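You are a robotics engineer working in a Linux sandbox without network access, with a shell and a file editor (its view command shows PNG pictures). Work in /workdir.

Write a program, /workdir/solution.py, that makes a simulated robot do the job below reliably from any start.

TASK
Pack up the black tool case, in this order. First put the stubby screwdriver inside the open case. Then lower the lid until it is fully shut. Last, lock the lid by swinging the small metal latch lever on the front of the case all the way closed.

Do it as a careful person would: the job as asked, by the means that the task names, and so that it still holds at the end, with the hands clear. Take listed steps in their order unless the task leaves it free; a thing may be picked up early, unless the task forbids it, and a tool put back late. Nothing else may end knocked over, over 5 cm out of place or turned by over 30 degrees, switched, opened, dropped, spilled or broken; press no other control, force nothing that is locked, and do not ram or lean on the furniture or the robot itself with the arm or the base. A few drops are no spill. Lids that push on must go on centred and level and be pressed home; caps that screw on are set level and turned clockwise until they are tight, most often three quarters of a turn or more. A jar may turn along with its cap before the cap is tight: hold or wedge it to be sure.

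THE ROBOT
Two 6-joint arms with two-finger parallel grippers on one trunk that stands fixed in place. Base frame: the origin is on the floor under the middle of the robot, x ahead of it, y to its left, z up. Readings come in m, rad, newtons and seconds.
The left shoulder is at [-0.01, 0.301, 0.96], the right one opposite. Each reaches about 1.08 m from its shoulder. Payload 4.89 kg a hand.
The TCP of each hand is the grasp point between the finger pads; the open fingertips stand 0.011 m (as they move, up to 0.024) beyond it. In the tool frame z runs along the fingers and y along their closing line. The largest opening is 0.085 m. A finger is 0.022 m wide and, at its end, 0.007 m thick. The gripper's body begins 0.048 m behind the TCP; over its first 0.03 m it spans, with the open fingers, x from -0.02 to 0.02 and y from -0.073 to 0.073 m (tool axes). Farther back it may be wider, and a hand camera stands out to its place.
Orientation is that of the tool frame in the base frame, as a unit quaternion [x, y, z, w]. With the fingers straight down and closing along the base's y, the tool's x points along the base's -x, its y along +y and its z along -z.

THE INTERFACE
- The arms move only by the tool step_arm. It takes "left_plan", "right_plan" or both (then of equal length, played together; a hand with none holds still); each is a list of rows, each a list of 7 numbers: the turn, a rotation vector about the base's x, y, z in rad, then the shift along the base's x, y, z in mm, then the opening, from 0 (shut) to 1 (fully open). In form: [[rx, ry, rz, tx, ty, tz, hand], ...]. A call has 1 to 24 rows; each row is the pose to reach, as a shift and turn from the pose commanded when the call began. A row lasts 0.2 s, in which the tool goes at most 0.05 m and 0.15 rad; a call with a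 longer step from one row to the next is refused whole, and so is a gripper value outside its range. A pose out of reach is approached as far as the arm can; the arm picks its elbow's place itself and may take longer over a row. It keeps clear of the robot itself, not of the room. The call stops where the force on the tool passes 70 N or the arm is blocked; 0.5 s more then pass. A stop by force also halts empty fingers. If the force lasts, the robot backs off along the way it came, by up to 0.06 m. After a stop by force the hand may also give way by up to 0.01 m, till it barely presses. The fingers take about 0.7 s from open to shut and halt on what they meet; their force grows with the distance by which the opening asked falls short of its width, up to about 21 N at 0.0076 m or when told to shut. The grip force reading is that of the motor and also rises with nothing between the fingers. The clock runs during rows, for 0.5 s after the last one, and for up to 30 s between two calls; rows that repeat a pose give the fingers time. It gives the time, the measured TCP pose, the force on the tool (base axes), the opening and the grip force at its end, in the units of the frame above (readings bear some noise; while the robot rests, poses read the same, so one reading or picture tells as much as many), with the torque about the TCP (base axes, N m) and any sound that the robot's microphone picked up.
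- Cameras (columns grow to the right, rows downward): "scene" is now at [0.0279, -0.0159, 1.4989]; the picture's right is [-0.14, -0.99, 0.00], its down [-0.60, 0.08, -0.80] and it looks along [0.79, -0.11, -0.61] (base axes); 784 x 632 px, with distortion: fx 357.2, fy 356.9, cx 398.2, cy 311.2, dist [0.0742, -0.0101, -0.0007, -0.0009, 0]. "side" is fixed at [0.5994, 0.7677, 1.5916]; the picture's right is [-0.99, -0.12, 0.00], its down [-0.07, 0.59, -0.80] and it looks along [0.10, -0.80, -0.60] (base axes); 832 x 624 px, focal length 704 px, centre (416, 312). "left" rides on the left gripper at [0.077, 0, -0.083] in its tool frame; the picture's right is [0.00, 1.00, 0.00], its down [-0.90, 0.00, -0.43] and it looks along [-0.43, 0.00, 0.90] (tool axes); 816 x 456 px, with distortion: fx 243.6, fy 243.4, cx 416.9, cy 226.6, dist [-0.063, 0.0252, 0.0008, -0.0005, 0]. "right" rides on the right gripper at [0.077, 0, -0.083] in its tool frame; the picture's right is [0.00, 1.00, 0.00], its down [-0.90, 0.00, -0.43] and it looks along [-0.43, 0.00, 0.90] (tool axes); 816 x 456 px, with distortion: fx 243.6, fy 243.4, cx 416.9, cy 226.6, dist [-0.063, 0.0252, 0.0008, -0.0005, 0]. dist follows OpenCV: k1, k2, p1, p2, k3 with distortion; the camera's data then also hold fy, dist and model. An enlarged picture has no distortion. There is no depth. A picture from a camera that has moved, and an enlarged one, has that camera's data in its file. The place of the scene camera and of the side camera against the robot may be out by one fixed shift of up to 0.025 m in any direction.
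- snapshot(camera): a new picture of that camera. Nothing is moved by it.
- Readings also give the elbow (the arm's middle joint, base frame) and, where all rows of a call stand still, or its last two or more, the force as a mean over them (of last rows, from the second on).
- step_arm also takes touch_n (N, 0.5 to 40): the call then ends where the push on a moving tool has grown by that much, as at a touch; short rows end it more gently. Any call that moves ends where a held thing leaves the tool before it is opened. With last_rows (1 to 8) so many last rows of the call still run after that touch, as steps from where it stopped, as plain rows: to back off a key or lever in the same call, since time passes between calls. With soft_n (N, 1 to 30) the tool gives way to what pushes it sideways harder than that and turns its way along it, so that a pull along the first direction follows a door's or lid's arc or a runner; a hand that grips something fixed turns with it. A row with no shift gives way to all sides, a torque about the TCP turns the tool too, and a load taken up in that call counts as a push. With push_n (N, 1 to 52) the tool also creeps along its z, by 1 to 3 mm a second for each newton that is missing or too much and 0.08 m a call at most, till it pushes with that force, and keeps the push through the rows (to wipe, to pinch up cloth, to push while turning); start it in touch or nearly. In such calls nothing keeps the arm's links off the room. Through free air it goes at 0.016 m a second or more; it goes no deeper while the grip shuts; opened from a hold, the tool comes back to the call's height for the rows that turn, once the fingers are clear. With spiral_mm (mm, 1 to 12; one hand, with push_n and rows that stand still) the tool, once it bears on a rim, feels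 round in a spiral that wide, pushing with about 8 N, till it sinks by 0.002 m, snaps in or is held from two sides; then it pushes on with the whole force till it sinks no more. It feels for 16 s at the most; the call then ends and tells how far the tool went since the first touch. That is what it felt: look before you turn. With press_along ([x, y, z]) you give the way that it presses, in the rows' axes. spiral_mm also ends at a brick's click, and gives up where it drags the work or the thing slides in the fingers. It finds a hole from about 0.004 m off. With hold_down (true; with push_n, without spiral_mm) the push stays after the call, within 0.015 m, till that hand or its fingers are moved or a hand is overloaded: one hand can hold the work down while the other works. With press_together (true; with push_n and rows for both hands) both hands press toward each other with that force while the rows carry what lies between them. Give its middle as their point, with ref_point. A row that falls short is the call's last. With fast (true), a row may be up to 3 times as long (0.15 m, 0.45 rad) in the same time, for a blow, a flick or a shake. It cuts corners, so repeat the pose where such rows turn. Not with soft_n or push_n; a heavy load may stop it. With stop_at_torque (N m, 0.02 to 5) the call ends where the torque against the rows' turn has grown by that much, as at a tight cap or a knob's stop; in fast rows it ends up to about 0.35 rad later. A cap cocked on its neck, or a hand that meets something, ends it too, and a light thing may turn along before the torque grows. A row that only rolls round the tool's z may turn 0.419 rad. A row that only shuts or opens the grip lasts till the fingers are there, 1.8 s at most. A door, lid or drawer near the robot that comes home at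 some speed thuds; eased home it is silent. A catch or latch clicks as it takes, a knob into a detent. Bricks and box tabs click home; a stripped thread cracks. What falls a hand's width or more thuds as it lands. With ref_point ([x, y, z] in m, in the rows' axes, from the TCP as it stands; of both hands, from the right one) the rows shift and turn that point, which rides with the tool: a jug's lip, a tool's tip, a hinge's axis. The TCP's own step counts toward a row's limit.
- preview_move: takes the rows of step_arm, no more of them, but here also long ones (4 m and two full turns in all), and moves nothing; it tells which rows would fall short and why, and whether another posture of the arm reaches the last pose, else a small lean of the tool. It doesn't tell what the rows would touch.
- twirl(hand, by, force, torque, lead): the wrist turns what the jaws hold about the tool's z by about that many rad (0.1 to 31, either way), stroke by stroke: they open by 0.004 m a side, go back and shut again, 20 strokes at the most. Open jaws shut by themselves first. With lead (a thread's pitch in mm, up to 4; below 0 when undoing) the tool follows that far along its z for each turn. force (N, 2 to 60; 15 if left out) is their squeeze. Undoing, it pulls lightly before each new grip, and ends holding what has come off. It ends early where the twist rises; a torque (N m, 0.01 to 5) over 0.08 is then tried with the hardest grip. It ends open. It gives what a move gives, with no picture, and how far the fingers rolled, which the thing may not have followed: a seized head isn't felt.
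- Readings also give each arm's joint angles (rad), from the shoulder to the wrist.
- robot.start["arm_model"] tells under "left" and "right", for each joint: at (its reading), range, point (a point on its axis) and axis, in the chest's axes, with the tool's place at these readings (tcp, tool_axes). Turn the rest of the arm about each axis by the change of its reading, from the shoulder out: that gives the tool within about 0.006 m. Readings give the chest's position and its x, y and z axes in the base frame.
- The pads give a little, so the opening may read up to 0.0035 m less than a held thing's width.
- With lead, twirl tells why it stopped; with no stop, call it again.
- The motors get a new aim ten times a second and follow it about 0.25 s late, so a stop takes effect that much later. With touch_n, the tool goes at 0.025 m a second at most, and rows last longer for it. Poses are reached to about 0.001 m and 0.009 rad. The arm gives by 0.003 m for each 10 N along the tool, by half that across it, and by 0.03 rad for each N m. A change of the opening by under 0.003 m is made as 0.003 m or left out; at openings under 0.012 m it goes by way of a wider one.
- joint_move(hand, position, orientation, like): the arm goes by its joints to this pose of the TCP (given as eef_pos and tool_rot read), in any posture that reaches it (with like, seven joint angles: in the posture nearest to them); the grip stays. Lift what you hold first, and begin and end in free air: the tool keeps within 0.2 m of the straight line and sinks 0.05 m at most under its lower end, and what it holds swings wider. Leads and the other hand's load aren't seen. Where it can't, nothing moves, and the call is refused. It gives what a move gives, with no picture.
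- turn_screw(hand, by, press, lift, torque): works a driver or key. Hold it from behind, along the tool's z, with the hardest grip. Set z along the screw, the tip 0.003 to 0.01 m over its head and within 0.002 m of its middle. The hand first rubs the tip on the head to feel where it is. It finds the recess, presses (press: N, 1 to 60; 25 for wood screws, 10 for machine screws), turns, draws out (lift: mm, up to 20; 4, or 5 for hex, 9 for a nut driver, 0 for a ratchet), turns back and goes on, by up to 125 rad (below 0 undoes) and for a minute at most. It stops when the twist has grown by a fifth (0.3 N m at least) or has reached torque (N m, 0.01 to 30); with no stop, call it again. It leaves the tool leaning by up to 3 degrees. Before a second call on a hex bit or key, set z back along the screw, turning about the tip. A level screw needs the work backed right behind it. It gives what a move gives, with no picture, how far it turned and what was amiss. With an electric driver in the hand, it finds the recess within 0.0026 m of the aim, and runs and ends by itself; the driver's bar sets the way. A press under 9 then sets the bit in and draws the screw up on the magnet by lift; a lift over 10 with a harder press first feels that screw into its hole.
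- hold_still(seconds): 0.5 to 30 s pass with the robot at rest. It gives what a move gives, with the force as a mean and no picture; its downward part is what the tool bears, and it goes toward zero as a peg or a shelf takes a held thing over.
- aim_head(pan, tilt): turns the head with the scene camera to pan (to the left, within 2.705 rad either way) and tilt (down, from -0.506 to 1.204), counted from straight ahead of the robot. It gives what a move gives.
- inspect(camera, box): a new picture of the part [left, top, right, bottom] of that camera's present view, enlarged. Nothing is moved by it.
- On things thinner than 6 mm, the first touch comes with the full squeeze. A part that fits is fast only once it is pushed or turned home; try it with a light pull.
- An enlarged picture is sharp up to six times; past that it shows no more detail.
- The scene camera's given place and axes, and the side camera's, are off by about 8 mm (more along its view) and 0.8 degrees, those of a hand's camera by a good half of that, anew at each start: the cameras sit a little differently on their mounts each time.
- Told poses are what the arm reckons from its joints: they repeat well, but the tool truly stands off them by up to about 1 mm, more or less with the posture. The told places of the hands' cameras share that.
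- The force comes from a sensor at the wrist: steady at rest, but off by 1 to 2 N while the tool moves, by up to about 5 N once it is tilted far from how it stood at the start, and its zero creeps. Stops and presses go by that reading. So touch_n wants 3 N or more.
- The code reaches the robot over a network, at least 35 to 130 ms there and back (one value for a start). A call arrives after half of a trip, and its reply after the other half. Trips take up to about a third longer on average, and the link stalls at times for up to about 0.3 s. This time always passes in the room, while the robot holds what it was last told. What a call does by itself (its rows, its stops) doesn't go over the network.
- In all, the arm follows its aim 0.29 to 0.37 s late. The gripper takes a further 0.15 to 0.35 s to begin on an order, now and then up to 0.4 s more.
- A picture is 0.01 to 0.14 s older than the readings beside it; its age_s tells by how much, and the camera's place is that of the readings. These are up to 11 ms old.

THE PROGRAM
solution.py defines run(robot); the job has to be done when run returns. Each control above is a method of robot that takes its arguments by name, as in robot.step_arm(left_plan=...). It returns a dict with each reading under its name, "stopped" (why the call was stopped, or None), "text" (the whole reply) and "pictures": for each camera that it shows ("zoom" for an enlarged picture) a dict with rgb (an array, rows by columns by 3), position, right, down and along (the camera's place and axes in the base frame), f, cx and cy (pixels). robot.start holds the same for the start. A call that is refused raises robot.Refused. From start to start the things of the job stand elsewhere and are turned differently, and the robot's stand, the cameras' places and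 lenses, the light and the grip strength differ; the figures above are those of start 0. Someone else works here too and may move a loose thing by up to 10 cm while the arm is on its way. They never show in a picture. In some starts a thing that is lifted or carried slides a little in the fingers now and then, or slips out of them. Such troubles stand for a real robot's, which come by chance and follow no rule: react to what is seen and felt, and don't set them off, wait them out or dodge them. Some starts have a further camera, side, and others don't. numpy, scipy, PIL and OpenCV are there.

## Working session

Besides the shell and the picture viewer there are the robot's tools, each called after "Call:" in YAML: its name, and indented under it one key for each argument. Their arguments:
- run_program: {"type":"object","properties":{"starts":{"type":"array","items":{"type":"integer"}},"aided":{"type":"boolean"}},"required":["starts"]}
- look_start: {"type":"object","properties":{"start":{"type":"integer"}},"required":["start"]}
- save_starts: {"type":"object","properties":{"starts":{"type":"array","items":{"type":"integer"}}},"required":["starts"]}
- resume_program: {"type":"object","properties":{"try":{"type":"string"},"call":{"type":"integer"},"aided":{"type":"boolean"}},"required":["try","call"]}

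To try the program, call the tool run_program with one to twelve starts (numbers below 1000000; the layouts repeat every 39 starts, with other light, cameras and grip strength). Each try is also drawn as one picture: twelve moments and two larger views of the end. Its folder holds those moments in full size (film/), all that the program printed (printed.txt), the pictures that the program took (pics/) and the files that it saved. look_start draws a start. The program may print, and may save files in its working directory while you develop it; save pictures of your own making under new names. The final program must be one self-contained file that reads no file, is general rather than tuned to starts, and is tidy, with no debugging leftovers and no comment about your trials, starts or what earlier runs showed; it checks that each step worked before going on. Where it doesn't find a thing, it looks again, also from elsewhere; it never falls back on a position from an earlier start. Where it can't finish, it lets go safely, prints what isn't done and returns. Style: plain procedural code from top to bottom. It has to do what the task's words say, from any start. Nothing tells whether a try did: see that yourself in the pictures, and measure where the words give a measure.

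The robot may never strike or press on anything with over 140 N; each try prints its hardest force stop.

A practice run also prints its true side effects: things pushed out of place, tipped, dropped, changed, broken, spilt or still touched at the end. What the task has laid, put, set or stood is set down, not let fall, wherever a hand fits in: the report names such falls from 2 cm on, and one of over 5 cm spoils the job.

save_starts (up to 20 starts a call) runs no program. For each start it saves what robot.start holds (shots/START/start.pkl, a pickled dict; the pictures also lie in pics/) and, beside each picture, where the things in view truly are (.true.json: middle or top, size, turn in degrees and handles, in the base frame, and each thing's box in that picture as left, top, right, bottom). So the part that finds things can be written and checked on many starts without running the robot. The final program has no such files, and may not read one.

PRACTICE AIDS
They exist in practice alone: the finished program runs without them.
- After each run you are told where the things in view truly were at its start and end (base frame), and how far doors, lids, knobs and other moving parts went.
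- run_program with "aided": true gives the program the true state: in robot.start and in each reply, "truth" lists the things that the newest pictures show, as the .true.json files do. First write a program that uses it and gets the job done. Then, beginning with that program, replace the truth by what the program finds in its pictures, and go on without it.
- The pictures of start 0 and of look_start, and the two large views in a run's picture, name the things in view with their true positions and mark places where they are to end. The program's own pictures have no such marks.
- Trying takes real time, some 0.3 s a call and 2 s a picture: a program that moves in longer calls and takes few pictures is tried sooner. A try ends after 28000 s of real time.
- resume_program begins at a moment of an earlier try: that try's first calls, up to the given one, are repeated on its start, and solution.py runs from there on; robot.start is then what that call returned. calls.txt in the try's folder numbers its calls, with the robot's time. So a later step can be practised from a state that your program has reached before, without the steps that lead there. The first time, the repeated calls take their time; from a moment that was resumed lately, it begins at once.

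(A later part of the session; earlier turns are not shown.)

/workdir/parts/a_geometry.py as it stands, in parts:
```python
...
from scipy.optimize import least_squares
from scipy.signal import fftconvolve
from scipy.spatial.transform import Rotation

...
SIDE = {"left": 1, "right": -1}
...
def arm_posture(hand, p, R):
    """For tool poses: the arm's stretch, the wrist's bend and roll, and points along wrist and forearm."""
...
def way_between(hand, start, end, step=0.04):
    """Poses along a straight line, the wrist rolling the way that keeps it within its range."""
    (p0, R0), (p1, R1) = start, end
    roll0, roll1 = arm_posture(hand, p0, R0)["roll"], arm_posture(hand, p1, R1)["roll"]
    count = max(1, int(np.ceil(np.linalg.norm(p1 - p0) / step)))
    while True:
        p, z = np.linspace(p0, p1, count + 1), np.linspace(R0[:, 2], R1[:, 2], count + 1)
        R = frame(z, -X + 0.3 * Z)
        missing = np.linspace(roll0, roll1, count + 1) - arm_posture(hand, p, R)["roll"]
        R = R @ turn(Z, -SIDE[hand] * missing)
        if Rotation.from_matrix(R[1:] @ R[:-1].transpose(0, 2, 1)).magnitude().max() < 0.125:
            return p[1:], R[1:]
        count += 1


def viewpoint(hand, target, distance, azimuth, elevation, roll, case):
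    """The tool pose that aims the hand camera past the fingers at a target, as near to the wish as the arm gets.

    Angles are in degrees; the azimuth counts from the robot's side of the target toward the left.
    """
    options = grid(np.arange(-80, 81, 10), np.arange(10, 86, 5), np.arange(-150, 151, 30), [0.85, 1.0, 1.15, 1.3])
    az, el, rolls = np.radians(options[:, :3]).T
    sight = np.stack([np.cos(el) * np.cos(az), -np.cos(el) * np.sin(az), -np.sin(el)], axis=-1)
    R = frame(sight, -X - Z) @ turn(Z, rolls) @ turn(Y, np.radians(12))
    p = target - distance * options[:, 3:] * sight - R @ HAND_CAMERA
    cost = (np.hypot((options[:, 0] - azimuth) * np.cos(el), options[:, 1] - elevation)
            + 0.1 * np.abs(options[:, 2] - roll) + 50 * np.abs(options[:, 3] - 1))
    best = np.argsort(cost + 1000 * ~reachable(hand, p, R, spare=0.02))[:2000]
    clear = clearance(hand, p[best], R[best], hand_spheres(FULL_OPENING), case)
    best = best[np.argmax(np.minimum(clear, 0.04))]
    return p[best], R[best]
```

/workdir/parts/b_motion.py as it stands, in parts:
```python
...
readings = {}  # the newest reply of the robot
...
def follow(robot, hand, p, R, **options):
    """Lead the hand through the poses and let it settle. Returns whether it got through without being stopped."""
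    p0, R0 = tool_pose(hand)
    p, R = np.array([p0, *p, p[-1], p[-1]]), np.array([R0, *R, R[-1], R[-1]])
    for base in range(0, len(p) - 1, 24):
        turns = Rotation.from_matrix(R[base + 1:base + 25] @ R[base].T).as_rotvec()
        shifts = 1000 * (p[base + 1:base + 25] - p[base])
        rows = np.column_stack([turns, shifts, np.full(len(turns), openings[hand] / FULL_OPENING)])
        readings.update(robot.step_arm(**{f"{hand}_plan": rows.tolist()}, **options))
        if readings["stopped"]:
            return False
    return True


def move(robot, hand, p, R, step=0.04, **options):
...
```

```bash
cd /workdir && cat parts/c_pictures.py parts/d_case.py parts/e_driver.py
```

```text
# ---------------------------------------------------------------- pictures

mount_errors = {}  # per camera: how it is shifted and turned on its mount, in its own axes


def camera_pose(picture, error=None):
    """The camera's place and axes, corrected for how it sits on its mount."""
    error = mount_errors[picture["camera"]] if error is None else error
    axes = np.column_stack([picture["right"], picture["down"], picture["along"]])
    return picture["position"] + axes @ error[:3], axes @ Rotation.from_rotvec(error[3:]).as_matrix()


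def project(picture, points, error=None):
    eye, axes = camera_pose(picture, error)
    local = (points - eye) @ axes
    flat = local[..., :2] / np.maximum(local[..., 2:], 1e-3)
    k1, k2 = picture.get("dist", (0, 0))[:2]
    square = np.minimum(np.sum(flat ** 2, axis=-1, keepdims=True), 4.0)
    return flat * (1 + k1 * square + k2 * square ** 2) * picture["f"] + [picture["cx"] - 0.5, picture["cy"] - 0.5]


def sample(image, pixels):
    return ndimage.map_coordinates(image, [pixels[..., 1], pixels[..., 0]], order=1, mode="nearest")


def brightness(picture):
    return cv2.GaussianBlur(picture["rgb"].astype(np.float32), (0, 0), 0.7).max(axis=2)


def in_view(picture, points):
    """Whether points lie in the picture and, for a hand camera, not behind its own fingers."""
    pixels = project(picture, points)
    seen = np.all((pixels > 2) & (pixels < np.array(picture["rgb"].shape[1::-1]) - 3), axis=-1)
    if picture["camera"] in SIDE:
        (p, R), half, tip = picture["tool"], picture["width"] / 2, fingertip(picture["width"])
        finger = np.array([[[-0.013, half - 0.003, -0.04], [0.013, half + 0.010, tip + 0.003]],
                           [[-0.020, half - 0.012, -0.10], [0.020, half + 0.030, tip - 0.034]]])
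        for mirror in ([1, 1, 1], [1, -1, 1]):
            seen &= ~rays_hit(HAND_CAMERA, (points - p) @ R * mirror, finger, as_far_as=1.0)
    return seen


def case_in_line(picture, case, points, as_far_as=np.inf, margin=0.0):
    """Whether the lines of sight to the points meet the case's walls, fittings or lid."""
    eye, grow = camera_pose(picture)[0], np.array([[-margin], [margin]])
    body = np.vstack([WALL_BOXES, FITTING_BOXES])
    return (rays_hit(to_case(case, eye), to_case(case, points), body + grow, as_far_as)
            | rays_hit(to_lid(case, eye), to_lid(case, points), LID_BOXES + grow, as_far_as))


def look(robot, camera, points=None):
    """A picture from the camera, enlarged to show just the given points if there are any."""
    about = {"camera": camera}
    if camera in SIDE:
        about.update(tool=tool_pose(camera), width=gap(camera))
    picture = {**robot.snapshot(camera=camera)["pictures"][camera], **about}
    if points is None:
        return picture
    pixels, size = project(picture, points), np.array(picture["rgb"].shape[1::-1])
    low = np.clip(pixels.min(axis=0), 0, size - 60)
    high = np.clip(pixels.max(axis=0), low + 60, size)
    return {**robot.inspect(camera=camera, box=[int(v) for v in (*low, *high)])["pictures"]["zoom"], **about}


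# ---------------------------------------------------------------- finding the case

def spot_case(picture):
    """A rough pose of the open case: where its shape covers dark pixels and has bright ones round it."""
    level = np.log(brightness(picture) + 10)
    dark, light = np.percentile(level, [1, 70])
    darkness = cv2.GaussianBlur(np.clip((light - level) / (light - dark), 0, 1) ** 2, (0, 0), 1.5)
    upright = np.array([0, 0, 0, 0, np.radians(85)])
    along = np.linspace(-0.19, 0.19, 5)
    inside = np.vstack([grid([-0.115], along, [0.02, 0.10]), grid([0.11], along, [0.09]),
                        from_lid(upright, grid([-0.22, -0.13, -0.04], along, [0.0]))])
    outside = np.vstack([grid([-0.14], along, [0.0]), grid([-0.11, 0.0, 0.11], [-0.24, 0.24], [0.12]),
                         from_lid(upright, grid([-0.2, -0.1], [-0.24, 0.24], [0.0])),
                         from_lid(upright, grid([-0.26], [-0.19, -0.1, 0.1, 0.19], [0.033]))])
    places = grid(np.arange(0.5, 1.21, 0.02), np.arange(-0.6, 0.61, 0.02), np.arange(0.64, 0.93, 0.04))
    best_score, best = 0.45, None
    for yaw in np.radians(np.arange(-30, 31, 10)):
        inner, outer = (sample(darkness, project(picture, places[:, None] + points @ turn(Z, yaw).T)).mean(axis=1)
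                        for points in (inside, outside))
        if (inner - outer).max() > best_score:
            best_score, best = (inner - outer).max(), np.r_[places[np.argmax(inner - outer)], yaw, upright[4]]
    return best


def case_edges(case):
    """Points along the case's rounded edges and the lid's bar: centres, directions and radii."""
    def rim(middle, z):
        return ([[middle + x, y, z, *Y, 0.002] for x in (-0.1145, 0.1145) for y in np.linspace(-0.19, 0.19, 30)]
                + [[middle + x, y, z, *X, 0.002] for y in (-0.2088, 0.2088) for x in np.linspace(-0.095, 0.095, 20)])

    corners = [[*point, *Z, 0.012] for point in grid([-0.103, 0.103], [-0.197, 0.197], np.linspace(0.02, 0.1, 10))]
    bar = [[*(LID_BAR + y * Y), *Y, 0.004] for y in np.linspace(-0.03, 0.03, 10)]
    body = np.array(rim(0, 0.007) + rim(0, 0.1177) + corners)
    lid = np.array(rim(-HINGE[0], 0.004) + rim(-HINGE[0], 0.0312) + bar)
    centres = np.vstack([from_case(case, body[:, :3]), from_lid(case, lid[:, :3])])
    directions = np.vstack([body[:, 3:6], lid[:, 3:6] @ turn(Y, case[4]).T]) @ turn(Z, case[3]).T
    return centres, directions, np.r_[body[:, 6], lid[:, 6]]


def case_outline(eye, edges):
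    """Both flanks of each edge as seen from the eye, and the outward direction there."""
    centres, directions, radii = edges
    outward = unit(np.cross(directions, centres - eye))
    outward = np.vstack([outward, -outward])
    return np.tile(centres, (2, 1)) + np.tile(radii, 2)[:, None] * outward, outward


def measure_outline(picture, case, reach):
    """Find the step from black to background within reach (m) of the case's expected outline.

    Returns the numbers of the outline points found, their pixels, the normals there, and the share found.
    """
    edges = case_edges(case)
    points, outward = case_outline(camera_pose(picture)[0], edges)
    free = ~case_in_line(picture, case, points + 0.003 * outward)
    free &= ~case_in_line(picture, case, points + 0.012 * outward)
    numbers = np.flatnonzero(free & in_view(picture, points + 0.008 * outward) & in_view(picture, points))
    points, outward = points[numbers], outward[numbers]
    pixels = project(picture, points)
    tangents = unit(project(picture, points + 0.001 * np.tile(edges[1], (2, 1))[numbers]) - pixels)
    normals = project(picture, points + reach * outward) - pixels
    normals -= tangents * np.sum(normals * tangents, axis=1, keepdims=True)
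    span, normals = np.linalg.norm(normals, axis=1, keepdims=True), unit(normals)
    steps = np.arange(-60, 60.1, 0.5)
    profile = sample(brightness(picture), pixels[:, None] + steps[:, None] * normals[:, None])
    inner = np.roll(ndimage.maximum_filter1d(profile, 5, axis=1), 6, axis=1)
    outer = np.roll(ndimage.uniform_filter1d(profile, 3, axis=1), -4, axis=1)
    contrast = np.where(np.abs(steps) < np.clip(span, 3, 55), (outer + 12) / (inner + 12), 0)
    rows, peak = np.arange(len(numbers))[:, None], contrast.argmax(axis=1)[:, None]
    near = peak + np.arange(-4, 8)
    rise = np.maximum(np.gradient(profile, axis=1)[rows, near], 1e-3) ** 3
    found = pixels + normals * (np.sum(rise * steps[near], axis=1) / rise.sum(axis=1))[:, None]
    clear = contrast.max(axis=1) > 1.35
    return numbers[clear], found[clear], normals[clear], len(numbers)


def fit_case(pictures, case, calibrate=(), keep_height=False):
    """Fit the case's pose to its outline in the pictures, and with it the mounts of the cameras named.

    Each picture may also be turned a little by the play in the joints.
    Returns the pose and the share of the outline that the pictures bear out.
    """
    def mounts(values):
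        return {camera: values[5 + 6 * i:11 + 6 * i] * MOUNT_SPREAD[camera] for i, camera in enumerate(calibrate)}

    def misfits(values):
        edges, errors, distances = case_edges(values[:5]), {**mount_errors, **mounts(values)}, []
        plays = values[5 + 6 * len(calibrate):].reshape(-1, 3) * JOINT_PLAY
        for picture, play, (numbers, found, normals, _) in zip(pictures, plays, measured):
            error = errors[picture["camera"]] + np.r_[0, 0, 0, play]
            points = case_outline(camera_pose(picture, error)[0], edges)[0][numbers]
            distances.append(np.sum((project(picture, points, error) - found) * normals, axis=1))
        return np.concatenate(distances)

    def residuals(values, tolerance):
        distances = misfits(values)
        return np.r_[distances / np.hypot(1, distances / tolerance), values[5:], 1e5 * keep_height * (values[2] - case[2])]

    values = np.concatenate([case, *(mount_errors[camera] / MOUNT_SPREAD[camera] for camera in calibrate),
                             np.zeros(3 * len(pictures))])
    for reach in (0.03, 0.02, 0.008, 0.004, 0.003):
        measured = [measure_outline(picture, values[:5], reach) for picture in pictures]
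        if sum(len(m[0]) for m in measured) < 20:
            return case, 0.0
        values = least_squares(residuals, values, args=(400 * reach,), x_scale="jac", max_nfev=12).x
        mount_errors.update(mounts(values))
    return values[:5], np.sum(np.abs(misfits(values)) < 1.5) / sum(m[3] for m in measured)


# ---------------------------------------------------------------- finding the screwdriver

def plan_view(picture, case, points):
    """The picture's colours at a sheet of points, and which of them the camera can see."""
    pixels = project(picture, points).astype(np.float32)
    middle = tuple(np.array(pixels.shape[:2]) // 2)
    spacing = min(np.linalg.norm(np.diff(pixels, axis=axis)[middle]) for axis in (0, 1))
    smooth = cv2.GaussianBlur(picture["rgb"].astype(np.float32), (0, 0), float(np.clip(0.5 * spacing, 0.6, 4.0)))
    colours = cv2.remap(smooth, pixels[..., 0], pixels[..., 1], cv2.INTER_LINEAR, borderMode=cv2.BORDER_REPLICATE)
    some = points[::3, ::3]
    seen = in_view(picture, some) & ~case_in_line(picture, case, some, as_far_as=1.0, margin=0.002)
    return colours, np.kron(seen, np.ones((3, 3), bool))[:points.shape[0], :points.shape[1]]


def sheet(half):
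    """A level square of points 1 mm apart."""
    steps = np.arange(-round(1000 * half), round(1000 * half) + 1) / 1000
    return grid(steps, steps, [0.0]).reshape(len(steps), len(steps), 3)


def hue_of(colours):
    """Colours without their brightness, so that shadows and gloss hardly show."""
    level = np.log(colours + 15)
    return level - level.mean(axis=2, keepdims=True)


def doubled_gradient(image):
    """The gradient as a complex number, squared, so that an edge reads the same whichever side is darker."""
    image = cv2.GaussianBlur(image, (0, 0), 0.8)
    return (np.gradient(image, axis=0) + 1j * np.gradient(image, axis=1)) ** 2


def screwdriver_template(sight, yaw):
    """The lying screwdriver in a plan view along this line of sight.

    Returns the outline's directions on the grip's two flanks, its butt and the shaft, and the grip's inside.
    """
    def silhouette(profile):
        angles = np.linspace(0, 2 * np.pi, 24, endpoint=False)
        points = np.array([[x, r * np.cos(a), r * np.sin(a)] for x, r in profile for a in angles]) @ turn(Z, yaw).T
        flat = 1000 * (points - np.outer(points[:, 2] / sight[2], sight))[:, 1::-1] + TEMPLATE_MM
        canvas = np.zeros((4 * (2 * TEMPLATE_MM + 1),) * 2, np.float32)
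        cv2.fillConvexPoly(canvas, cv2.convexHull(np.round(4 * flat + 1.5).astype(np.int32)), 1.0)
        return cv2.resize(canvas, None, fx=0.25, fy=0.25, interpolation=cv2.INTER_AREA)

    grip = silhouette(GRIP_PROFILE)
    edges = doubled_gradient(np.maximum(grip, silhouette(SHAFT_PROFILE)))
    disc = cv2.getStructuringElement(cv2.MORPH_ELLIPSE, (9, 9))
    core, by_grip = cv2.erode(grip, disc), cv2.dilate(grip, disc) > 0
    along, across = (sheet(TEMPLATE_MM / 1000) @ turn(Z, yaw)).transpose(2, 0, 1)[:2]
    flanks = by_grip & (along > -0.012)
    parts = edges * np.array([flanks & (across > 0), flanks & (across < 0), by_grip & ~flanks, ~by_grip])
    return parts / np.abs(parts).sum(axis=(1, 2), keepdims=True), core / core.sum()


def match_screwdriver(picture, case, centre, half, yaws):
    """Score a screwdriver at every place and yaw in a level area: its outline must show, round an even grey grip.

    Returns the best score at each place, and the poses that go with them.
    """
    points = centre + sheet(half + TEMPLATE_MM / 1000)
    colours, seen = plan_view(picture, case, points)
    hue = hue_of(colours)
    hue_edges = doubled_gradient(hue)
    gradients = np.dstack([hue_edges, W * doubled_gradient(np.log(colours.mean(axis=2) + 15))])
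    edges = gradients.sum(axis=2) / (np.abs(gradients).sum(axis=2) + T1 ** 2) * seen
    even = T2 ** 2 / (np.abs(hue_edges).sum(axis=2) + T2 ** 2)
    grey = np.clip((G - np.ptp(hue, axis=2)) / 0.3, 0, 1)
    dark = np.clip((200 - colours.max(axis=2)) / 50, 0, 1)
    like_grip = (even * grey * dark * seen).astype(np.float32)
    places = points[TEMPLATE_MM:-TEMPLATE_MM, TEMPLATE_MM:-TEMPLATE_MM]
    scores, best_yaws = np.full(places.shape[:2], -np.inf), np.zeros(places.shape[:2])
    for yaw in yaws:
        outlines, grip = screwdriver_template(centre - camera_pose(picture)[0], yaw)
        shown = fftconvolve(edges[None], outlines[:, ::-1, ::-1].conj(), mode="valid", axes=(1, 2)).real
        score = np.maximum(shown, 0.05).prod(axis=0) ** 0.25 * cv2.matchTemplate(like_grip, grip, cv2.TM_CCORR)
        best_yaws[score > scores] = yaw
        scores = np.maximum(scores, score)
    return scores, np.dstack([places, best_yaws])


def in_case(case, point):
    return bool(np.all(np.abs(to_case(case, point[:3])[:2]) < FLOOR[:2]))


def spot_screwdriver(picture, case, centre, half):
    """The pose of the screwdriver lying within a square of the table or of the case's floor, or None."""
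    centre = np.r_[centre[:2], case[2] + GRIP_HEIGHT]
    scores, poses = match_screwdriver(picture, case, centre, half, np.radians(np.arange(0, 360, 8)))
    nearby = np.radians(grid([0, 180], np.arange(-12, 13, 2)).sum(axis=1))
    best_score, best = MIN_SCORE, None
    LOG.clear()
    for _ in range(3):
        rough = poses[np.unravel_index(scores.argmax(), scores.shape)]
        s0 = scores.max()
        scores[np.linalg.norm(poses[..., :3] - rough[:3], axis=2) < 0.02] = -np.inf
        place = rough[:3] + FLOOR * Z * in_case(case, rough)
        close, candidates = match_screwdriver(picture, case, place, 0.015, rough[3] + nearby)
        LOG.append((s0, close.max(), candidates[np.unravel_index(close.argmax(), close.shape)]))
        if close.max() > best_score:
            best_score, best = close.max(), candidates[np.unravel_index(close.argmax(), close.shape)]
    return best


LOG = []
T1, T2, MIN_SCORE, W, G, P = 0.03, 0.03, 0.35, 0.3, 1.0, 1
```

```bash
cd /workdir && cat parts/f_plan.py parts/g_survey.py parts/h_stow.py
```

```text
# ---------------------------------------------------------------- planning the grasp and the place in the case

def floor_room(pictures, case):
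    """A map of the case's floor in mm steps: how far it is to the nearest thing, wall or unseen part."""
    points = sheet(FLOOR[1] + 0.01) + (FLOOR[2] + 0.005) * Z
    floor = np.all(np.abs(points[..., :2]) < FLOOR[:2] - 0.004, axis=2)
    known, taken = np.zeros((2, *floor.shape), bool)
    for picture in pictures:
        colours, seen = plan_view(picture, case, from_case(case, points))
        if np.any(seen & floor):
            hue = cv2.GaussianBlur(hue_of(colours), (0, 0), 1.5)
            known |= seen & floor
            taken |= seen & floor & (np.linalg.norm(hue - np.median(hue[seen & floor], axis=0), axis=2) > 0.33)
    return ndimage.distance_transform_edt(known & ~ndimage.binary_fill_holes(taken)) / 1000


def grasp_axes(yaw, flip, pitch, lean):
    """Tool axes for a lying screwdriver: half a turn or none, a pitch about the closing line, a lean about its axis."""
    return turn(Z, yaw + flip) @ turn(X, lean) @ turn(Y, pitch) @ FINGERS_DOWN


def grasp_depth(R, widths):
    """Where along the tool the screwdriver's axis lies when the fingertips just clear the ground at these widths."""
    x, y, z = np.abs(R[:, 2]).T
    return np.max([fingertip(w) - (GRIP_HEIGHT - 0.002 - 0.011 * x - (w / 2 + 0.007) * y) / z for w in widths], axis=0)


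def loaded_spheres(hold):
    """The spheres of the hand and of the screwdriver in it, whether or not the pads have turned it square."""
    axes = X @ grasp_axes(0.0, hold["flip"], hold["pitch"], 0.0), hold["axis"]
    centres = [hold["depth"] * Z + np.outer(DRIVER_SPHERES[:, 0] - hold["along"], axis) for axis in axes]
    return np.vstack([hand_spheres(hold["release"]), *(np.column_stack([c, DRIVER_SPHERES[:, 1]]) for c in centres)])


def tightness(gaps):
    """The cost of passing things at these distances."""
    return np.where(gaps > 0.002, (np.maximum(0.03 - gaps, 0) / 0.01) ** 2, np.inf)


def plan_laying(hand, hold, case, room):
    """The cost and the tool pose of the best way to lay the held screwdriver on a free part of the case's floor."""
    x, y, yaw, lean = grid(np.arange(-0.06, 0.061, 0.01), np.arange(-0.16, 0.161, 0.02),
                           np.radians(np.arange(0, 360, 15)), np.radians(np.arange(-30, 31, 10))).T
    R = grasp_axes(yaw, hold["flip"], hold["pitch"], lean)
    drop = np.maximum(grasp_depth(R, (hold["thickness"], hold["release"])) - hold["depth"] - 0.002, 0)
    p = from_case(case, np.column_stack([x, y, FLOOR[2] + GRIP_HEIGHT + drop])) - hold["depth"] * R[:, :, 2]
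    usable = reachable(hand, p, R, spare=0.003) & reachable(hand, p + HOVER * Z, R) & (drop < 0.008)
    if not usable.any():
        return np.inf, None
    p, R, drop, spheres = p[usable], R[usable], drop[usable], loaded_spheres(hold)
    centres = to_case(case, p[:, None] + spheres[:, :3] @ R.transpose(0, 2, 1))
    aside = sample(room, 1000 * centres[..., 1::-1] + len(room) // 2)
    free = (np.maximum(aside, centres[..., 2] - CONTENTS_TOP) - spheres[:, 3]).min(axis=1)
    cost = tightness(free + 0.008) / 2 + drop / 0.003
    p, R, cost = (values[np.argsort(cost)[:2000]] for values in (p, R, cost))
    cost += tightness(np.min([clearance(hand, p + rise * Z, R, spheres, case) for rise in (0.0, 0.15)], axis=0))
    best = np.argmin(cost)
    return cost[best], (p[best], R[best])


def plan_grasp(driver, case, room, tried=()):
    """The best hold on the screwdriver from which it can also be laid in the case, with both tool poses, or None.

    Places where the hand has tried already count against a hold.
    """
    skew, flip, pitch, lean = np.radians(
        grid(np.arange(-20, 21, 10), [0, 180], np.arange(-50, 51, 10), np.arange(-40, 41, 4))).T
    R = grasp_axes(driver[3] + skew, flip, pitch, lean)
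    axis, holds = turn(Z, driver[3]) @ X, []
    for hand, kind in ((hand, kind) for hand in SIDE for kind in (BY_GRIP, BY_SHAFT)):
        depth = grasp_depth(R, (kind["thickness"], kind["opening"]))
        p = driver[:3] + kind["along"] * axis - depth[:, None] * R[:, :, 2]
        cost = (pitch / 0.7) ** 2 + ((depth - depth.min()) / 0.005) ** 3
        cost += (skew / 0.25) ** 2 + (lean / 0.15) ** 2 if kind is BY_GRIP else 12 + (skew / 0.05) ** 2
        cost += sum(7 * (np.linalg.norm(p - place, axis=1) < 0.025) for place in tried)
        usable = np.flatnonzero(reachable(hand, p, R, spare=0.003) & reachable(hand, p - STAND_OFF * R[:, :, 2], R)
                                & (depth < fingertip(kind["thickness"]) - 0.003))
        clear = [clearance(hand, p[usable] - back * R[usable, :, 2], R[usable], hand_spheres(kind["opening"]), case)
                 for back in (0.0, STAND_OFF / 2, STAND_OFF)]
        cost[usable] += 1.5 * tightness(np.min(clear, axis=0))
        holds += [{**kind, "hand": hand, "flip": flip[i], "pitch": pitch[i], "depth": depth[i],
                   "axis": axis @ R[i], "cost": cost[i], "grasp": (p[i], R[i])} for i in usable]
    best_cost, best, weighed = np.inf, None, set()
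    for hold in sorted(holds, key=lambda hold: hold["cost"]):
        manner = tuple(hold[key] for key in ("hand", "along", "flip", "pitch"))
        if hold["cost"] < best_cost - 0.5 and manner not in weighed:
            weighed.add(manner)
            laying_cost, hold["laying"] = plan_laying(hold["hand"], hold, case, room)
            if hold["cost"] + laying_cost < best_cost:
                best_cost, best = hold["cost"] + laying_cost, hold
    return best


# ---------------------------------------------------------------- looking round

def look_at_case(robot, camera, case):
    body = from_case(case, grid([-0.16, 0.17], [-0.25, 0.25], [-0.01, 0.13]))
    return look(robot, camera, np.vstack([body, from_lid(case, grid([-0.3], [-0.25, 0.25], [-0.02, 0.05]))]))


def view_case(robot, hand, case, azimuth, elevation, roll):
    """A picture of the case from a hand's camera. The angles are those for the left hand, in degrees."""
    target = from_case(case, np.array([0.02, 0.0, 0.08 + 0.07 * np.sin(case[4])]))
    pose = viewpoint(hand, target, 0.5, azimuth * SIDE[hand], elevation, roll * SIDE[hand], case)
    travel(robot, hand, *pose, FULL_OPENING, case)
    return look_at_case(robot, hand, case)


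def feel_height(robot, case):
    """Correct the case's height by touching the top of its front wall. Returns whether the wall was there."""
    on_wall = from_case(case, np.array([-0.112, -0.1, HINGE[2] + fingertip(0.0)]))
    p, R = leaned_into_reach("right", on_wall + 0.03 * Z, turn(Z, case[3]) @ FINGERS_DOWN)
    travel(robot, "right", p, R, 0.0, case)
    touched = not move(robot, "right", on_wall - 0.012 * Z, R, step=0.002, touch_n=3)
    if touched:
        case[2] += tool_pose("right")[0][2] - on_wall[2]
    move(robot, "right", p, R, step=0.015)
    return touched


def survey_case(robot):
    """Find the open case and measure it from all round. Returns its pose and the map of its floor, or None twice."""
    for pan, tilt in ((0.05, 0.68), (-0.4, 0.6), (0.5, 0.6), (0.0, 0.45)):
        readings.update(robot.aim_head(pan=pan, tilt=tilt))
        mount_errors.update({camera: np.zeros(6) for camera in MOUNT_SPREAD})
        case = spot_case(look(robot, "scene"))
        if case is None:
            continue
        pictures = [look_at_case(robot, "scene", case)]
        case, share = fit_case(pictures, case)
        if share < 0.35:
            continue
        for hand in SIDE:
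            pictures += [view_case(robot, hand, case, *view) for view in ((10, 40, -90), (40, 30, 0), (20, 70, 90))]
        case, share = fit_case(pictures, case, calibrate=MOUNT_SPREAD)
        if share > 0.75 and feel_height(robot, case):
            case = fit_case(pictures, case, calibrate=MOUNT_SPREAD, keep_height=True)[0]
            return case, floor_room(pictures[3::3], case)
        park(robot, "right", case)
    return None, None


def measure_case(robot, case):
    """Bring the pose of the case and its lid up to date. Returns whether it was found."""
    for hand in SIDE:
        park(robot, hand, case)
    pictures = [look_at_case(robot, "scene", case)]
    pictures += [view_case(robot, "right", case, *view) for view in ((40, 30, 0), (10, 30, -90))]
    for lid in (case[4], 0.0):
        fitted, share = fit_case(pictures, np.r_[case[:4], lid], keep_height=True)
        if share > 0.7:
            case[:] = fitted
            return True
    return False


def look_for_screwdriver(robot, camera, case, centre, half):
    corners = np.r_[centre[:2], case[2]] + (half + 0.04) * grid([-1, 1], [-1, 1], [0])
    return spot_screwdriver(look(robot, camera, corners), case, centre, half)


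def view_screwdriver(robot, case, centre, half, azimuth=20, roll=0):
    """Take the nearer hand's camera over a square of the table or the case and look for the screwdriver there."""
    hand = "left" if to_case(case, centre[:3])[1] > -0.05 else "right"
    pose = viewpoint(hand, centre[:3], 0.12 + 1.6 * half, azimuth * SIDE[hand], 80, roll * SIDE[hand], case)
    travel(robot, hand, *pose, FULL_OPENING, case)
    return look_for_screwdriver(robot, hand, case, centre, half)


def find_screwdriver(robot, case, last_place):
    """The screwdriver's pose or None. Looks where it last was, then from the head, then all round with the hands."""
    if last_place is not None:
        for azimuth, roll in ((20, 0), (70, 90)):
            driver = view_screwdriver(robot, case, np.r_[last_place[:2], case[2]], 0.16, azimuth, roll)
            if driver is not None:
                return driver
    for hand in SIDE:
        park(robot, hand, case)
    for y in (0.45, -0.45):
        driver = look_for_screwdriver(robot, "scene", case, from_case(case, np.array([0.05, y, 0.0])), 0.26)
        if driver is not None:
            driver = view_screwdriver(robot, case, driver, 0.12)
        if driver is not None:
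            return driver
    for azimuth, roll in ((20, 0), (70, 90)):
        for x, y in ((-0.05, 0.36), (0, 0.1), (0.2, 0.4), (0, -0.1), (-0.05, 0.65), (0.2, 0.68), (-0.18, 0.1), (0, -0.38)):
            driver = view_screwdriver(robot, case, from_case(case, np.array([x, y, 0.0])), 0.16, azimuth, roll)
            if driver is not None:
                return driver
    return None


# ---------------------------------------------------------------- step 1: the screwdriver

def holding(hold):
    return openings[hold["hand"]] == 0 and 0.4 * hold["thickness"] < gap(hold["hand"]) < hold["thickness"] + 0.012


def pick_up(robot, case, driver, hold):
    """Take a last look from close by, grasp the screwdriver and lift it a little. Returns whether it came along."""
    hand, (p, R) = hold["hand"], hold["grasp"]
    if not travel(robot, hand, p - STAND_OFF * R[:, 2], R, BY_GRIP["opening"], case):
        return False
    seen = look_for_screwdriver(robot, hand, case, driver, 0.04)
    if seen is None or np.linalg.norm((seen - driver)[:3]) > 0.006 or np.cos(seen[3] - driver[3]) < np.cos(0.15):
        return False
    p = p + (seen - driver)[:3] + hold["along"] * (turn(Z, seen[3]) - turn(Z, driver[3])) @ X
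    set_opening(robot, hand, hold["opening"])
    if move(robot, hand, p, R, step=0.004, touch_n=4):
        set_opening(robot, hand, 0.0)
    if not holding(hold):
        set_opening(robot, hand, hold["opening"])
    move(robot, hand, tool_pose(hand)[0] - HOVER * R[:, 2], R, step=0.008)
    return holding(hold)


def carry(robot, case, hold, p, R):
    """Carry the screwdriver to a tool pose and lower it by touch. Returns whether it is down and still held."""
    hand = hold["hand"]
    way = free_way(hand, tool_pose(hand), (p + HOVER * Z, R), loaded_spheres(hold), case, lowest=0.2)
    if not follow(robot, hand, *way):
        return False
    for force in (3, 5, 7, 7):
        if holding(hold) and tool_pose(hand)[0][2] > p[2] + 0.004:
            move(robot, hand, p - 0.006 * Z, R, step=0.0022, touch_n=force)
    return holding(hold) and tool_pose(hand)[0][2] < p[2] + 0.015


def let_go(robot, hold):
    hand = hold["hand"]
    set_opening(robot, hand, max(hold["release"], gap(hand) + 0.009))
    p, R = tool_pose(hand)
    move(robot, hand, *leaned_into_reach(hand, p + HOVER * Z, R), step=0.008)


def stow_screwdriver(robot, case, room):
    """Lay the screwdriver in the case, picking it up anew wherever it falls. Returns whether it is seen there."""
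    driver, tried = find_screwdriver(robot, case, None), []
    while driver is not None and len(tried) < 8:
        hold = plan_grasp(driver, case, room, tried)
        if hold is None:
            break
        tried.append(hold["grasp"][0])
        laid = pick_up(robot, case, driver, hold) and carry(robot, case, hold, *hold["laying"])
        blocked = holding(hold) and not laid
        if blocked:
            carry(robot, case, hold, *hold["grasp"])
        if holding(hold):
            let_go(robot, hold)
        last_place = tool_pose(hold["hand"])[0]
        if blocked and not measure_case(robot, case):
            return False
        driver = find_screwdriver(robot, case, last_place)
        if laid and driver is not None and in_case(case, driver):
            break
    return driver is not None and in_case(case, driver)
```

```bash
cd /workdir && cat parts/i_close.py parts/dev_tail.py brief.py
```

```text
# ---------------------------------------------------------------- steps 2 and 3: the lid and the latch

def reaching_axes(case, camera_side):
    """Tool axes that reach for the case's front from slightly above, with the camera toward the given side."""
    return turn(Z, case[3]) @ frame(turn(Y, np.radians(22)) @ X, camera_side)


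def bar_poses(case, angles):
    """The tool poses that hold the lid's bar between the fingertips at these angles of the lid."""
    R = reaching_axes(case, -Y)
    p = np.array([from_lid(np.r_[case[:4], angle], LID_BAR) for angle in angles]) - 0.012 * R[:, 2]
    return p, np.tile(R, (len(p), 1, 1))


def lower_lid(robot, case):
    """Take the lid by its bar and lead it down till it rests."""
    (p,), (R,) = bar_poses(case, [case[4]])
    travel(robot, "right", p - 0.06 * R[:, 2], R, BAR_OPENING, case)
    if move(robot, "right", p, R, step=0.005, touch_n=4):
        set_opening(robot, "right", 0.0)
        near = min(case[4], np.radians(5))
        if gap("right") > 0.003 and follow(robot, "right", *bar_poses(case, np.arange(case[4], near, -0.04))):
            follow(robot, "right", *bar_poses(case, np.arange(near, -0.035, -0.006)), touch_n=10)
        bar = to_lid(case, tool_pose("right")[0] + 0.012 * R[:, 2])
        case[4] += np.arctan2(bar[2], -bar[0]) - np.arctan2(LID_BAR[2], -LID_BAR[0])
        set_opening(robot, "right", BAR_OPENING)
    move(robot, "right", tool_pose("right")[0] - 0.06 * R[:, 2], R, step=0.015)


def shut_lid(robot, case):
    """Lower the lid till it is seen to be shut. Returns whether it is."""
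    for _ in range(4):
        if not measure_case(robot, case):
            return False
        if case[4] < np.radians(1):
            return True
        lower_lid(robot, case)
    return False


def measure_latch(picture, case):
    """Fit the bright lever and its hook to the picture. Returns its pivot in the case's frame and its angle, or None."""
    shifts = np.arange(-0.008, 0.0081, 0.0005)
    pivots = LATCH_PIVOT + grid([0.0], shifts, shifts)
    level = np.log(brightness(picture) + 10)
    best_score, best = 0.2, None
    for angle in np.radians(np.arange(-4, 88)):
        rims = (np.insert(LEVER_RIM[:, :2] + out * LEVER_RIM[:, 2:], 0, -0.002, axis=1) for out in (-0.0007, 0.0007))
        inner, outer = (sample(level, project(picture, from_case(case, pivots[:, None] + rim @ turn(X, angle).T)))
                        for rim in rims)
        scores = np.clip(inner - outer, 0, 0.8).mean(axis=1)
        if scores.max() > best_score:
            best_score, best = scores.max(), (pivots[scores.argmax()], angle)
    LOG[:] = [best_score]
    return best


def view_latch(robot, case):
    """Look at the latch from close by, and again from elsewhere if need be. Returns what measure_latch does."""
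    for offset in ([-0.11, -0.015, 0.07], [-0.15, 0.02, 0.10], [-0.09, -0.04, 0.05]):
        travel(robot, "right", from_case(case, LATCH_PIVOT + offset), reaching_axes(case, -Z), FULL_OPENING, case)
        around = from_case(case, LATCH_PIVOT + grid([0], [-0.08, 0.05], [-0.02, 0.08]))
        latch = measure_latch(look(robot, "right", around), case)
        if latch is not None:
            return latch
    return None


def swing_latch(robot, case, pivot):
    """Put the shut fingertips under the latch's tab and push it round until it goes no further."""
    R, (ahead, left, _) = reaching_axes(case, -Z), turn(Z, case[3]).T
    degrees = np.arange(84, -18, -2)
    gaps = np.interp(degrees, [-18, 0, 25, 70, 84], [0.003, 0.012, 0.016, 0.018, 0.026])
    tips = [turn(X, np.radians(max(a, 0))) @ [-0.010, -aside, LATCH_TAB_RADIUS] for a, aside in zip(degrees, gaps)]
    way = from_case(case, pivot + np.array(tips)) - fingertip(0.0) * R[:, 2]
    if travel(robot, "right", way[0] - 0.06 * ahead, R, 0.0, case) and move(robot, "right", way[0], R, 0.005, touch_n=4):
        for _ in range(4):
            before = tool_pose("right")[0]
            way = way[np.argmin(np.linalg.norm(way - before, axis=1)):]
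            follow(robot, "right", way, [R] * len(way), touch_n=5)
            if np.linalg.norm(tool_pose("right")[0] - before) < 0.001:
                break
        move(robot, "right", tool_pose("right")[0] - 0.008 * left, R, step=0.004)
    move(robot, "right", tool_pose("right")[0] - 0.06 * ahead, R, step=0.015)


def lock_latch(robot, case):
    """Swing the latch till it is seen to be closed. Returns whether it is."""
    latch = view_latch(robot, case)
    for _ in range(3):
        if latch is None and measure_case(robot, case):
            latch = view_latch(robot, case)
        if latch is None:
            return False
        swing_latch(robot, case, latch[0])
        latch = view_latch(robot, case)
        if latch is not None and latch[1] < np.radians(2.5):
            return True
    return False


def run(robot):
    readings.update(robot.start)
    for hand in SIDE:
        openings[hand] = FULL_OPENING
        move(robot, hand, PARKING[hand], FINGERS_DOWN)
    case, room = survey_case(robot)
    if case is None:
        print("Nothing is done: the tool case was not found.")
        return
    if not stow_screwdriver(robot, case, room):
        print("Not done: the screwdriver is not in the case, so the lid and the latch are left open.")
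    elif not shut_lid(robot, case):
        print("Not done: the lid is not shut and the latch is left open.")
    elif not lock_latch(robot, case):
        print("Not done: the latch is not closed.")
    else:
        print("Done: the screwdriver is in the case, the lid is shut and the latch is closed.")
    for hand in SIDE:
        park(robot, hand, case)


# ======== DEV
import pickle, time, traceback
_log = []; _pics = []; _depth = [0]; _truth = {}
def _f(v):
    if isinstance(v, np.ndarray): return np.array2string(v, precision=4, suppress_small=True, max_line_width=300) if v.size <= 6 else f'<{v.shape}>'
    if isinstance(v, (tuple, list)): return '(' + ', '.join(_f(a) for a in v) + ')'
    if isinstance(v, dict) and 'grasp' in v: return '%s/%s pitch%.0f lean%.0f skew%.0f depth%.0f cost%.1f lay%s lean%.0f' % (v['hand'], 'shaft' if v['along'] else 'grip', np.degrees(v['pitch']), np.degrees(np.arcsin(v['grasp'][1][2, 1])), np.degrees(np.arcsin(v['axis'][1])), v['depth'] * 1000, v['cost'], _f(v['laying'][0]), np.degrees(np.arcsin(v['laying'][1][2, 1])))
    if isinstance(v, dict): return f"pic{v.get('n')}:{v.get('camera')}"
    if isinstance(v, (float, np.floating)): return '%.4f' % v
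    if isinstance(v, (str, int, bool, np.bool_, type(None))): return str(v)
    return '.'
def _L(*a): _log.append('  ' * _depth[0] + ' '.join(a))
def _wrap(name):
    fn = globals()[name]
    def w(*a, **k):
        _L(name, _f(a) if name in ('fit_case', 'spot_screwdriver') else '') if name != 'look' else 0; _depth[0] += 1; t0 = time.process_time()
        try: r = fn(*a, **k)
        finally: _depth[0] -= 1
        extra = ''
        if name == 'spot_screwdriver':
            extra = ' '.join('%.2f/%.2f' % l[:2] for l in LOG); a[0]['spot'] = [np.copy(x) for x in a[1:]]
        if name == 'measure_latch': extra = '%.2f' % LOG[0]
        if name == 'look':
            r['n'] = len(_pics); r['mounts'] = dict(mount_errors); r['truth'] = dict(_truth); _pics.append(r); return r
        if name in ('fit_case', 'measure_latch'):
            for p in (a[0] if isinstance(a[0], list) else [a[0]]): p['case'] = np.copy(a[1]); p['use'] = name
        _L('->', _f(r), extra, 'cpu %.1f' % (time.process_time() - t0))
        return r
    globals()[name] = w
for _n in 'look spot_screwdriver fit_case survey_case find_screwdriver plan_grasp pick_up set_down stow_screwdriver lower_lid shut_lid swing_latch lock_latch measure_latch carry let_go feel_height'.split():
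    if _n in globals(): _wrap(_n)
class _Robot:
    def __init__(s, r): s.r = r; s.start = r.start; s.Refused = r.Refused
    def __getattr__(s, n):
        def f(**k):
            r = getattr(s.r, n)(**k)
            for t in r.get('truth') or []:
                if t['name'].startswith(('stubby', 'tool case')):
                    if _truth.get(t['name'], {}).get('centre') != t.get('centre') or _truth.get(t['name'], {}).get('now') != t.get('now'):
                        _L('TRUTH', str({a: b for a, b in t.items() if a in ('name', 'handles', 'now', 'yaw', 'tilt', 'top')}.values())[12:-1])
                    _truth[t['name']] = t
            if n == 'step_arm':
                h = 'left' if 'left_plan' in k else 'right'
                _L('%.1f' % r['time_s'], h[0].upper(), str(len(k[h + '_plan'])), 'T%s' % k['touch_n'] if 'touch_n' in k else '', _f(np.array(r[h + '_eef_pos'])), 'F', str(r[h + '_contact_force']), 'w', str(r[h + '_gripper_width']), str(r['stopped'] or '').replace('the force on the tool changed by as much as was asked', 'touch').split('; the comm')[0], str({a: b for a, b in r.items() if 'sound' in a or 'hear' in a} or ''))
            return r
        return f
_run = run
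def run(robot):
    try: _run(_Robot(robot))
    except Exception: print(traceback.format_exc())
    open('log.txt', 'w').write('\n'.join(_log) + '\n'); pickle.dump(_pics, open('pics.pkl', 'wb'))
import sys,glob,re
for f in sorted(glob.glob(f'runs/{sys.argv[1]}*/log.txt')):
    L=open(f).read().split('\n');out=[]
    for i,l in enumerate(L):
        s=l.strip()
        if i and L[i-1].strip().startswith('plan_grasp') : out.append('PLAN '+re.sub(r'lay\[.*\]','lay',s[3:]).split('  cpu')[0])
        elif i and L[i-1].strip().startswith('spot_screw'): out.append(('miss ' if 'None' in s else 'seen ')+'%.2f'%max(float(x) for x in re.findall(r'/(-?\d\.\d\d)',s)))
        elif 'stopped' in s and 'touch' not in s: out.append('STOP['+s+']')
        elif 'T4' in s and 'stopped' in s: out.append('T4STOP['+s[:40]+']')
        elif s.startswith('-> ([') and '425' in s: out.append('CASE '+s[4:s.index(']')+1])
        elif i and L[i-1].strip().startswith('measure_latch'): out.append('latch '+s[3:].split('cpu')[0].split(']')[-1].strip(', '))
        elif s.startswith(('lower_lid','let_go','carry')): out.append(s)
    print(f.split('/')[1],' | '.join(out))
```

```bash
cd /workdir && cp -r parts parts_v1 && python3 - <<'EOF'
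import re
def sub(path, old, new):
    s=open(path).read()
    assert s.count(old)==1,(path,old,s.count(old))
    open(path,'w').write(s.replace(old,new))

# geometry
sub('parts/a_geometry.py','from scipy.signal import fftconvolve\n','')
sub('parts/a_geometry.py','''    count = max(1, int(np.ceil(np.linalg.norm(p1 - p0) / step)))
    while True:
''','''    fewest = max(1, int(np.ceil(np.linalg.norm(p1 - p0) / step)))
    for count in range(fewest, fewest + 120):
''')
sub('parts/a_geometry.py','''            return p[1:], R[1:]
        count += 1
''','''            break
    return p[1:], R[1:]
''')
sub('parts/a_geometry.py','''    Angles are in degrees; the azimuth counts from the robot's side of the target toward the left.
''','''    Angles are in degrees. The azimuth counts from the robot's side of the target toward the hand's own side,
    and the roll is that of the wrist joint.
''')
sub('parts/a_geometry.py','''    sight = np.stack([np.cos(el) * np.cos(az), -np.cos(el) * np.sin(az), -np.sin(el)], axis=-1)
''','''    sight = np.stack([np.cos(el) * np.cos(az), -SIDE[hand] * np.cos(el) * np.sin(az), -np.sin(el)], axis=-1)
''')
sub('parts/a_geometry.py','''            + 0.1 * np.abs(options[:, 2] - roll) + 50 * np.abs(options[:, 3] - 1))
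''','''            + 0.1 * np.abs(np.degrees(arm_posture(hand, p, R)["roll"]) - roll) + 50 * np.abs(options[:, 3] - 1))
''')

# motion
sub('parts/b_motion.py','''        readings.update(robot.step_arm(**{f"{hand}_plan": rows.tolist()}, **options))
        if readings["stopped"]:
''','''        try:
            readings.update(robot.step_arm(**{f"{hand}_plan": rows.tolist()}, **options))
        except robot.Refused:
            return False
        if readings["stopped"]:
''')
EOF
cat t12.py; cat t9.py | head -50; ls runs | tail -22; cat runs/009*_0/log.txt 2>/dev/null | head -150
```

```text
from t9 import *
ims=[]
for n,p,c,t in spots(sys.argv[1]):
    if in_case(c,t):
        ce=np.r_[p['spot'][1][:2],.7845]
        spot_screwdriver(p,c,ce,.16)
        col,seen=plan_view(p,c,ce+sheet(.2))
        im=cv2.resize((255*(col[:,:,::-1]/255)**.6*(.5+.5*seen[:,:,None])).astype(np.uint8),None,fx=2,fy=2)
        for s0,s1,b in LOG:
            P=np.vstack([GRIP_PROFILE,SHAFT_PROFILE]);P=np.vstack([P,P[::-1]*[1,-1]]);P=np.c_[P,0*P[:,0]]@turn(Z,b[3]).T+b[:3]-ce
            q=np.int32(P[:,1::-1]*2000+400);cv2.polylines(im,[q],True,(0,255,255),1);cv2.putText(im,'%.2f'%s1,tuple(int(v) for v in q[0]),0,.6,(255,255,255),2)
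        ims.append(im[140:660])
cv2.imwrite('v/a.png',mont(ims[:9],3,600,390))
from t2 import *
import sys
def spots(pattern):
    for f in sorted(glob.glob(f'runs/{pattern}/pics.pkl')):
        for p in pickle.load(open(f,'rb')):
            if 'spot' in p and 'stubby screwdriver' in p['truth']:
                mount_errors.update(p['mounts']); yield f.split('/')[1],p,p['spot'][0],true_driver(p)
if __name__=='__main__':
  ims=[];i2=[]
  for n,p,c,t in spots(sys.argv[1]):
    if in_case(c,t):
        col,seen=plan_view(p,c,np.r_[p['spot'][1][:2],.7845]+sheet(.2))
        ims.append((255*(col[70:330,:,::-1]/255)**.6*(.5+.5*seen[70:330,:,None])).astype(np.uint8))
  cv2.imwrite('v/a.png',mont(ims,3,600,390))
007_start68
007_start71
007_start72
007_start74
008_start0
008_start1
008_start20
008_start23
008_start32
008_start9
009_start0
009_start14
009_start15
009_start17
009_start18
009_start19
009_start2
009_start33
009_start35
009_start37
009_start4
009_start8
```

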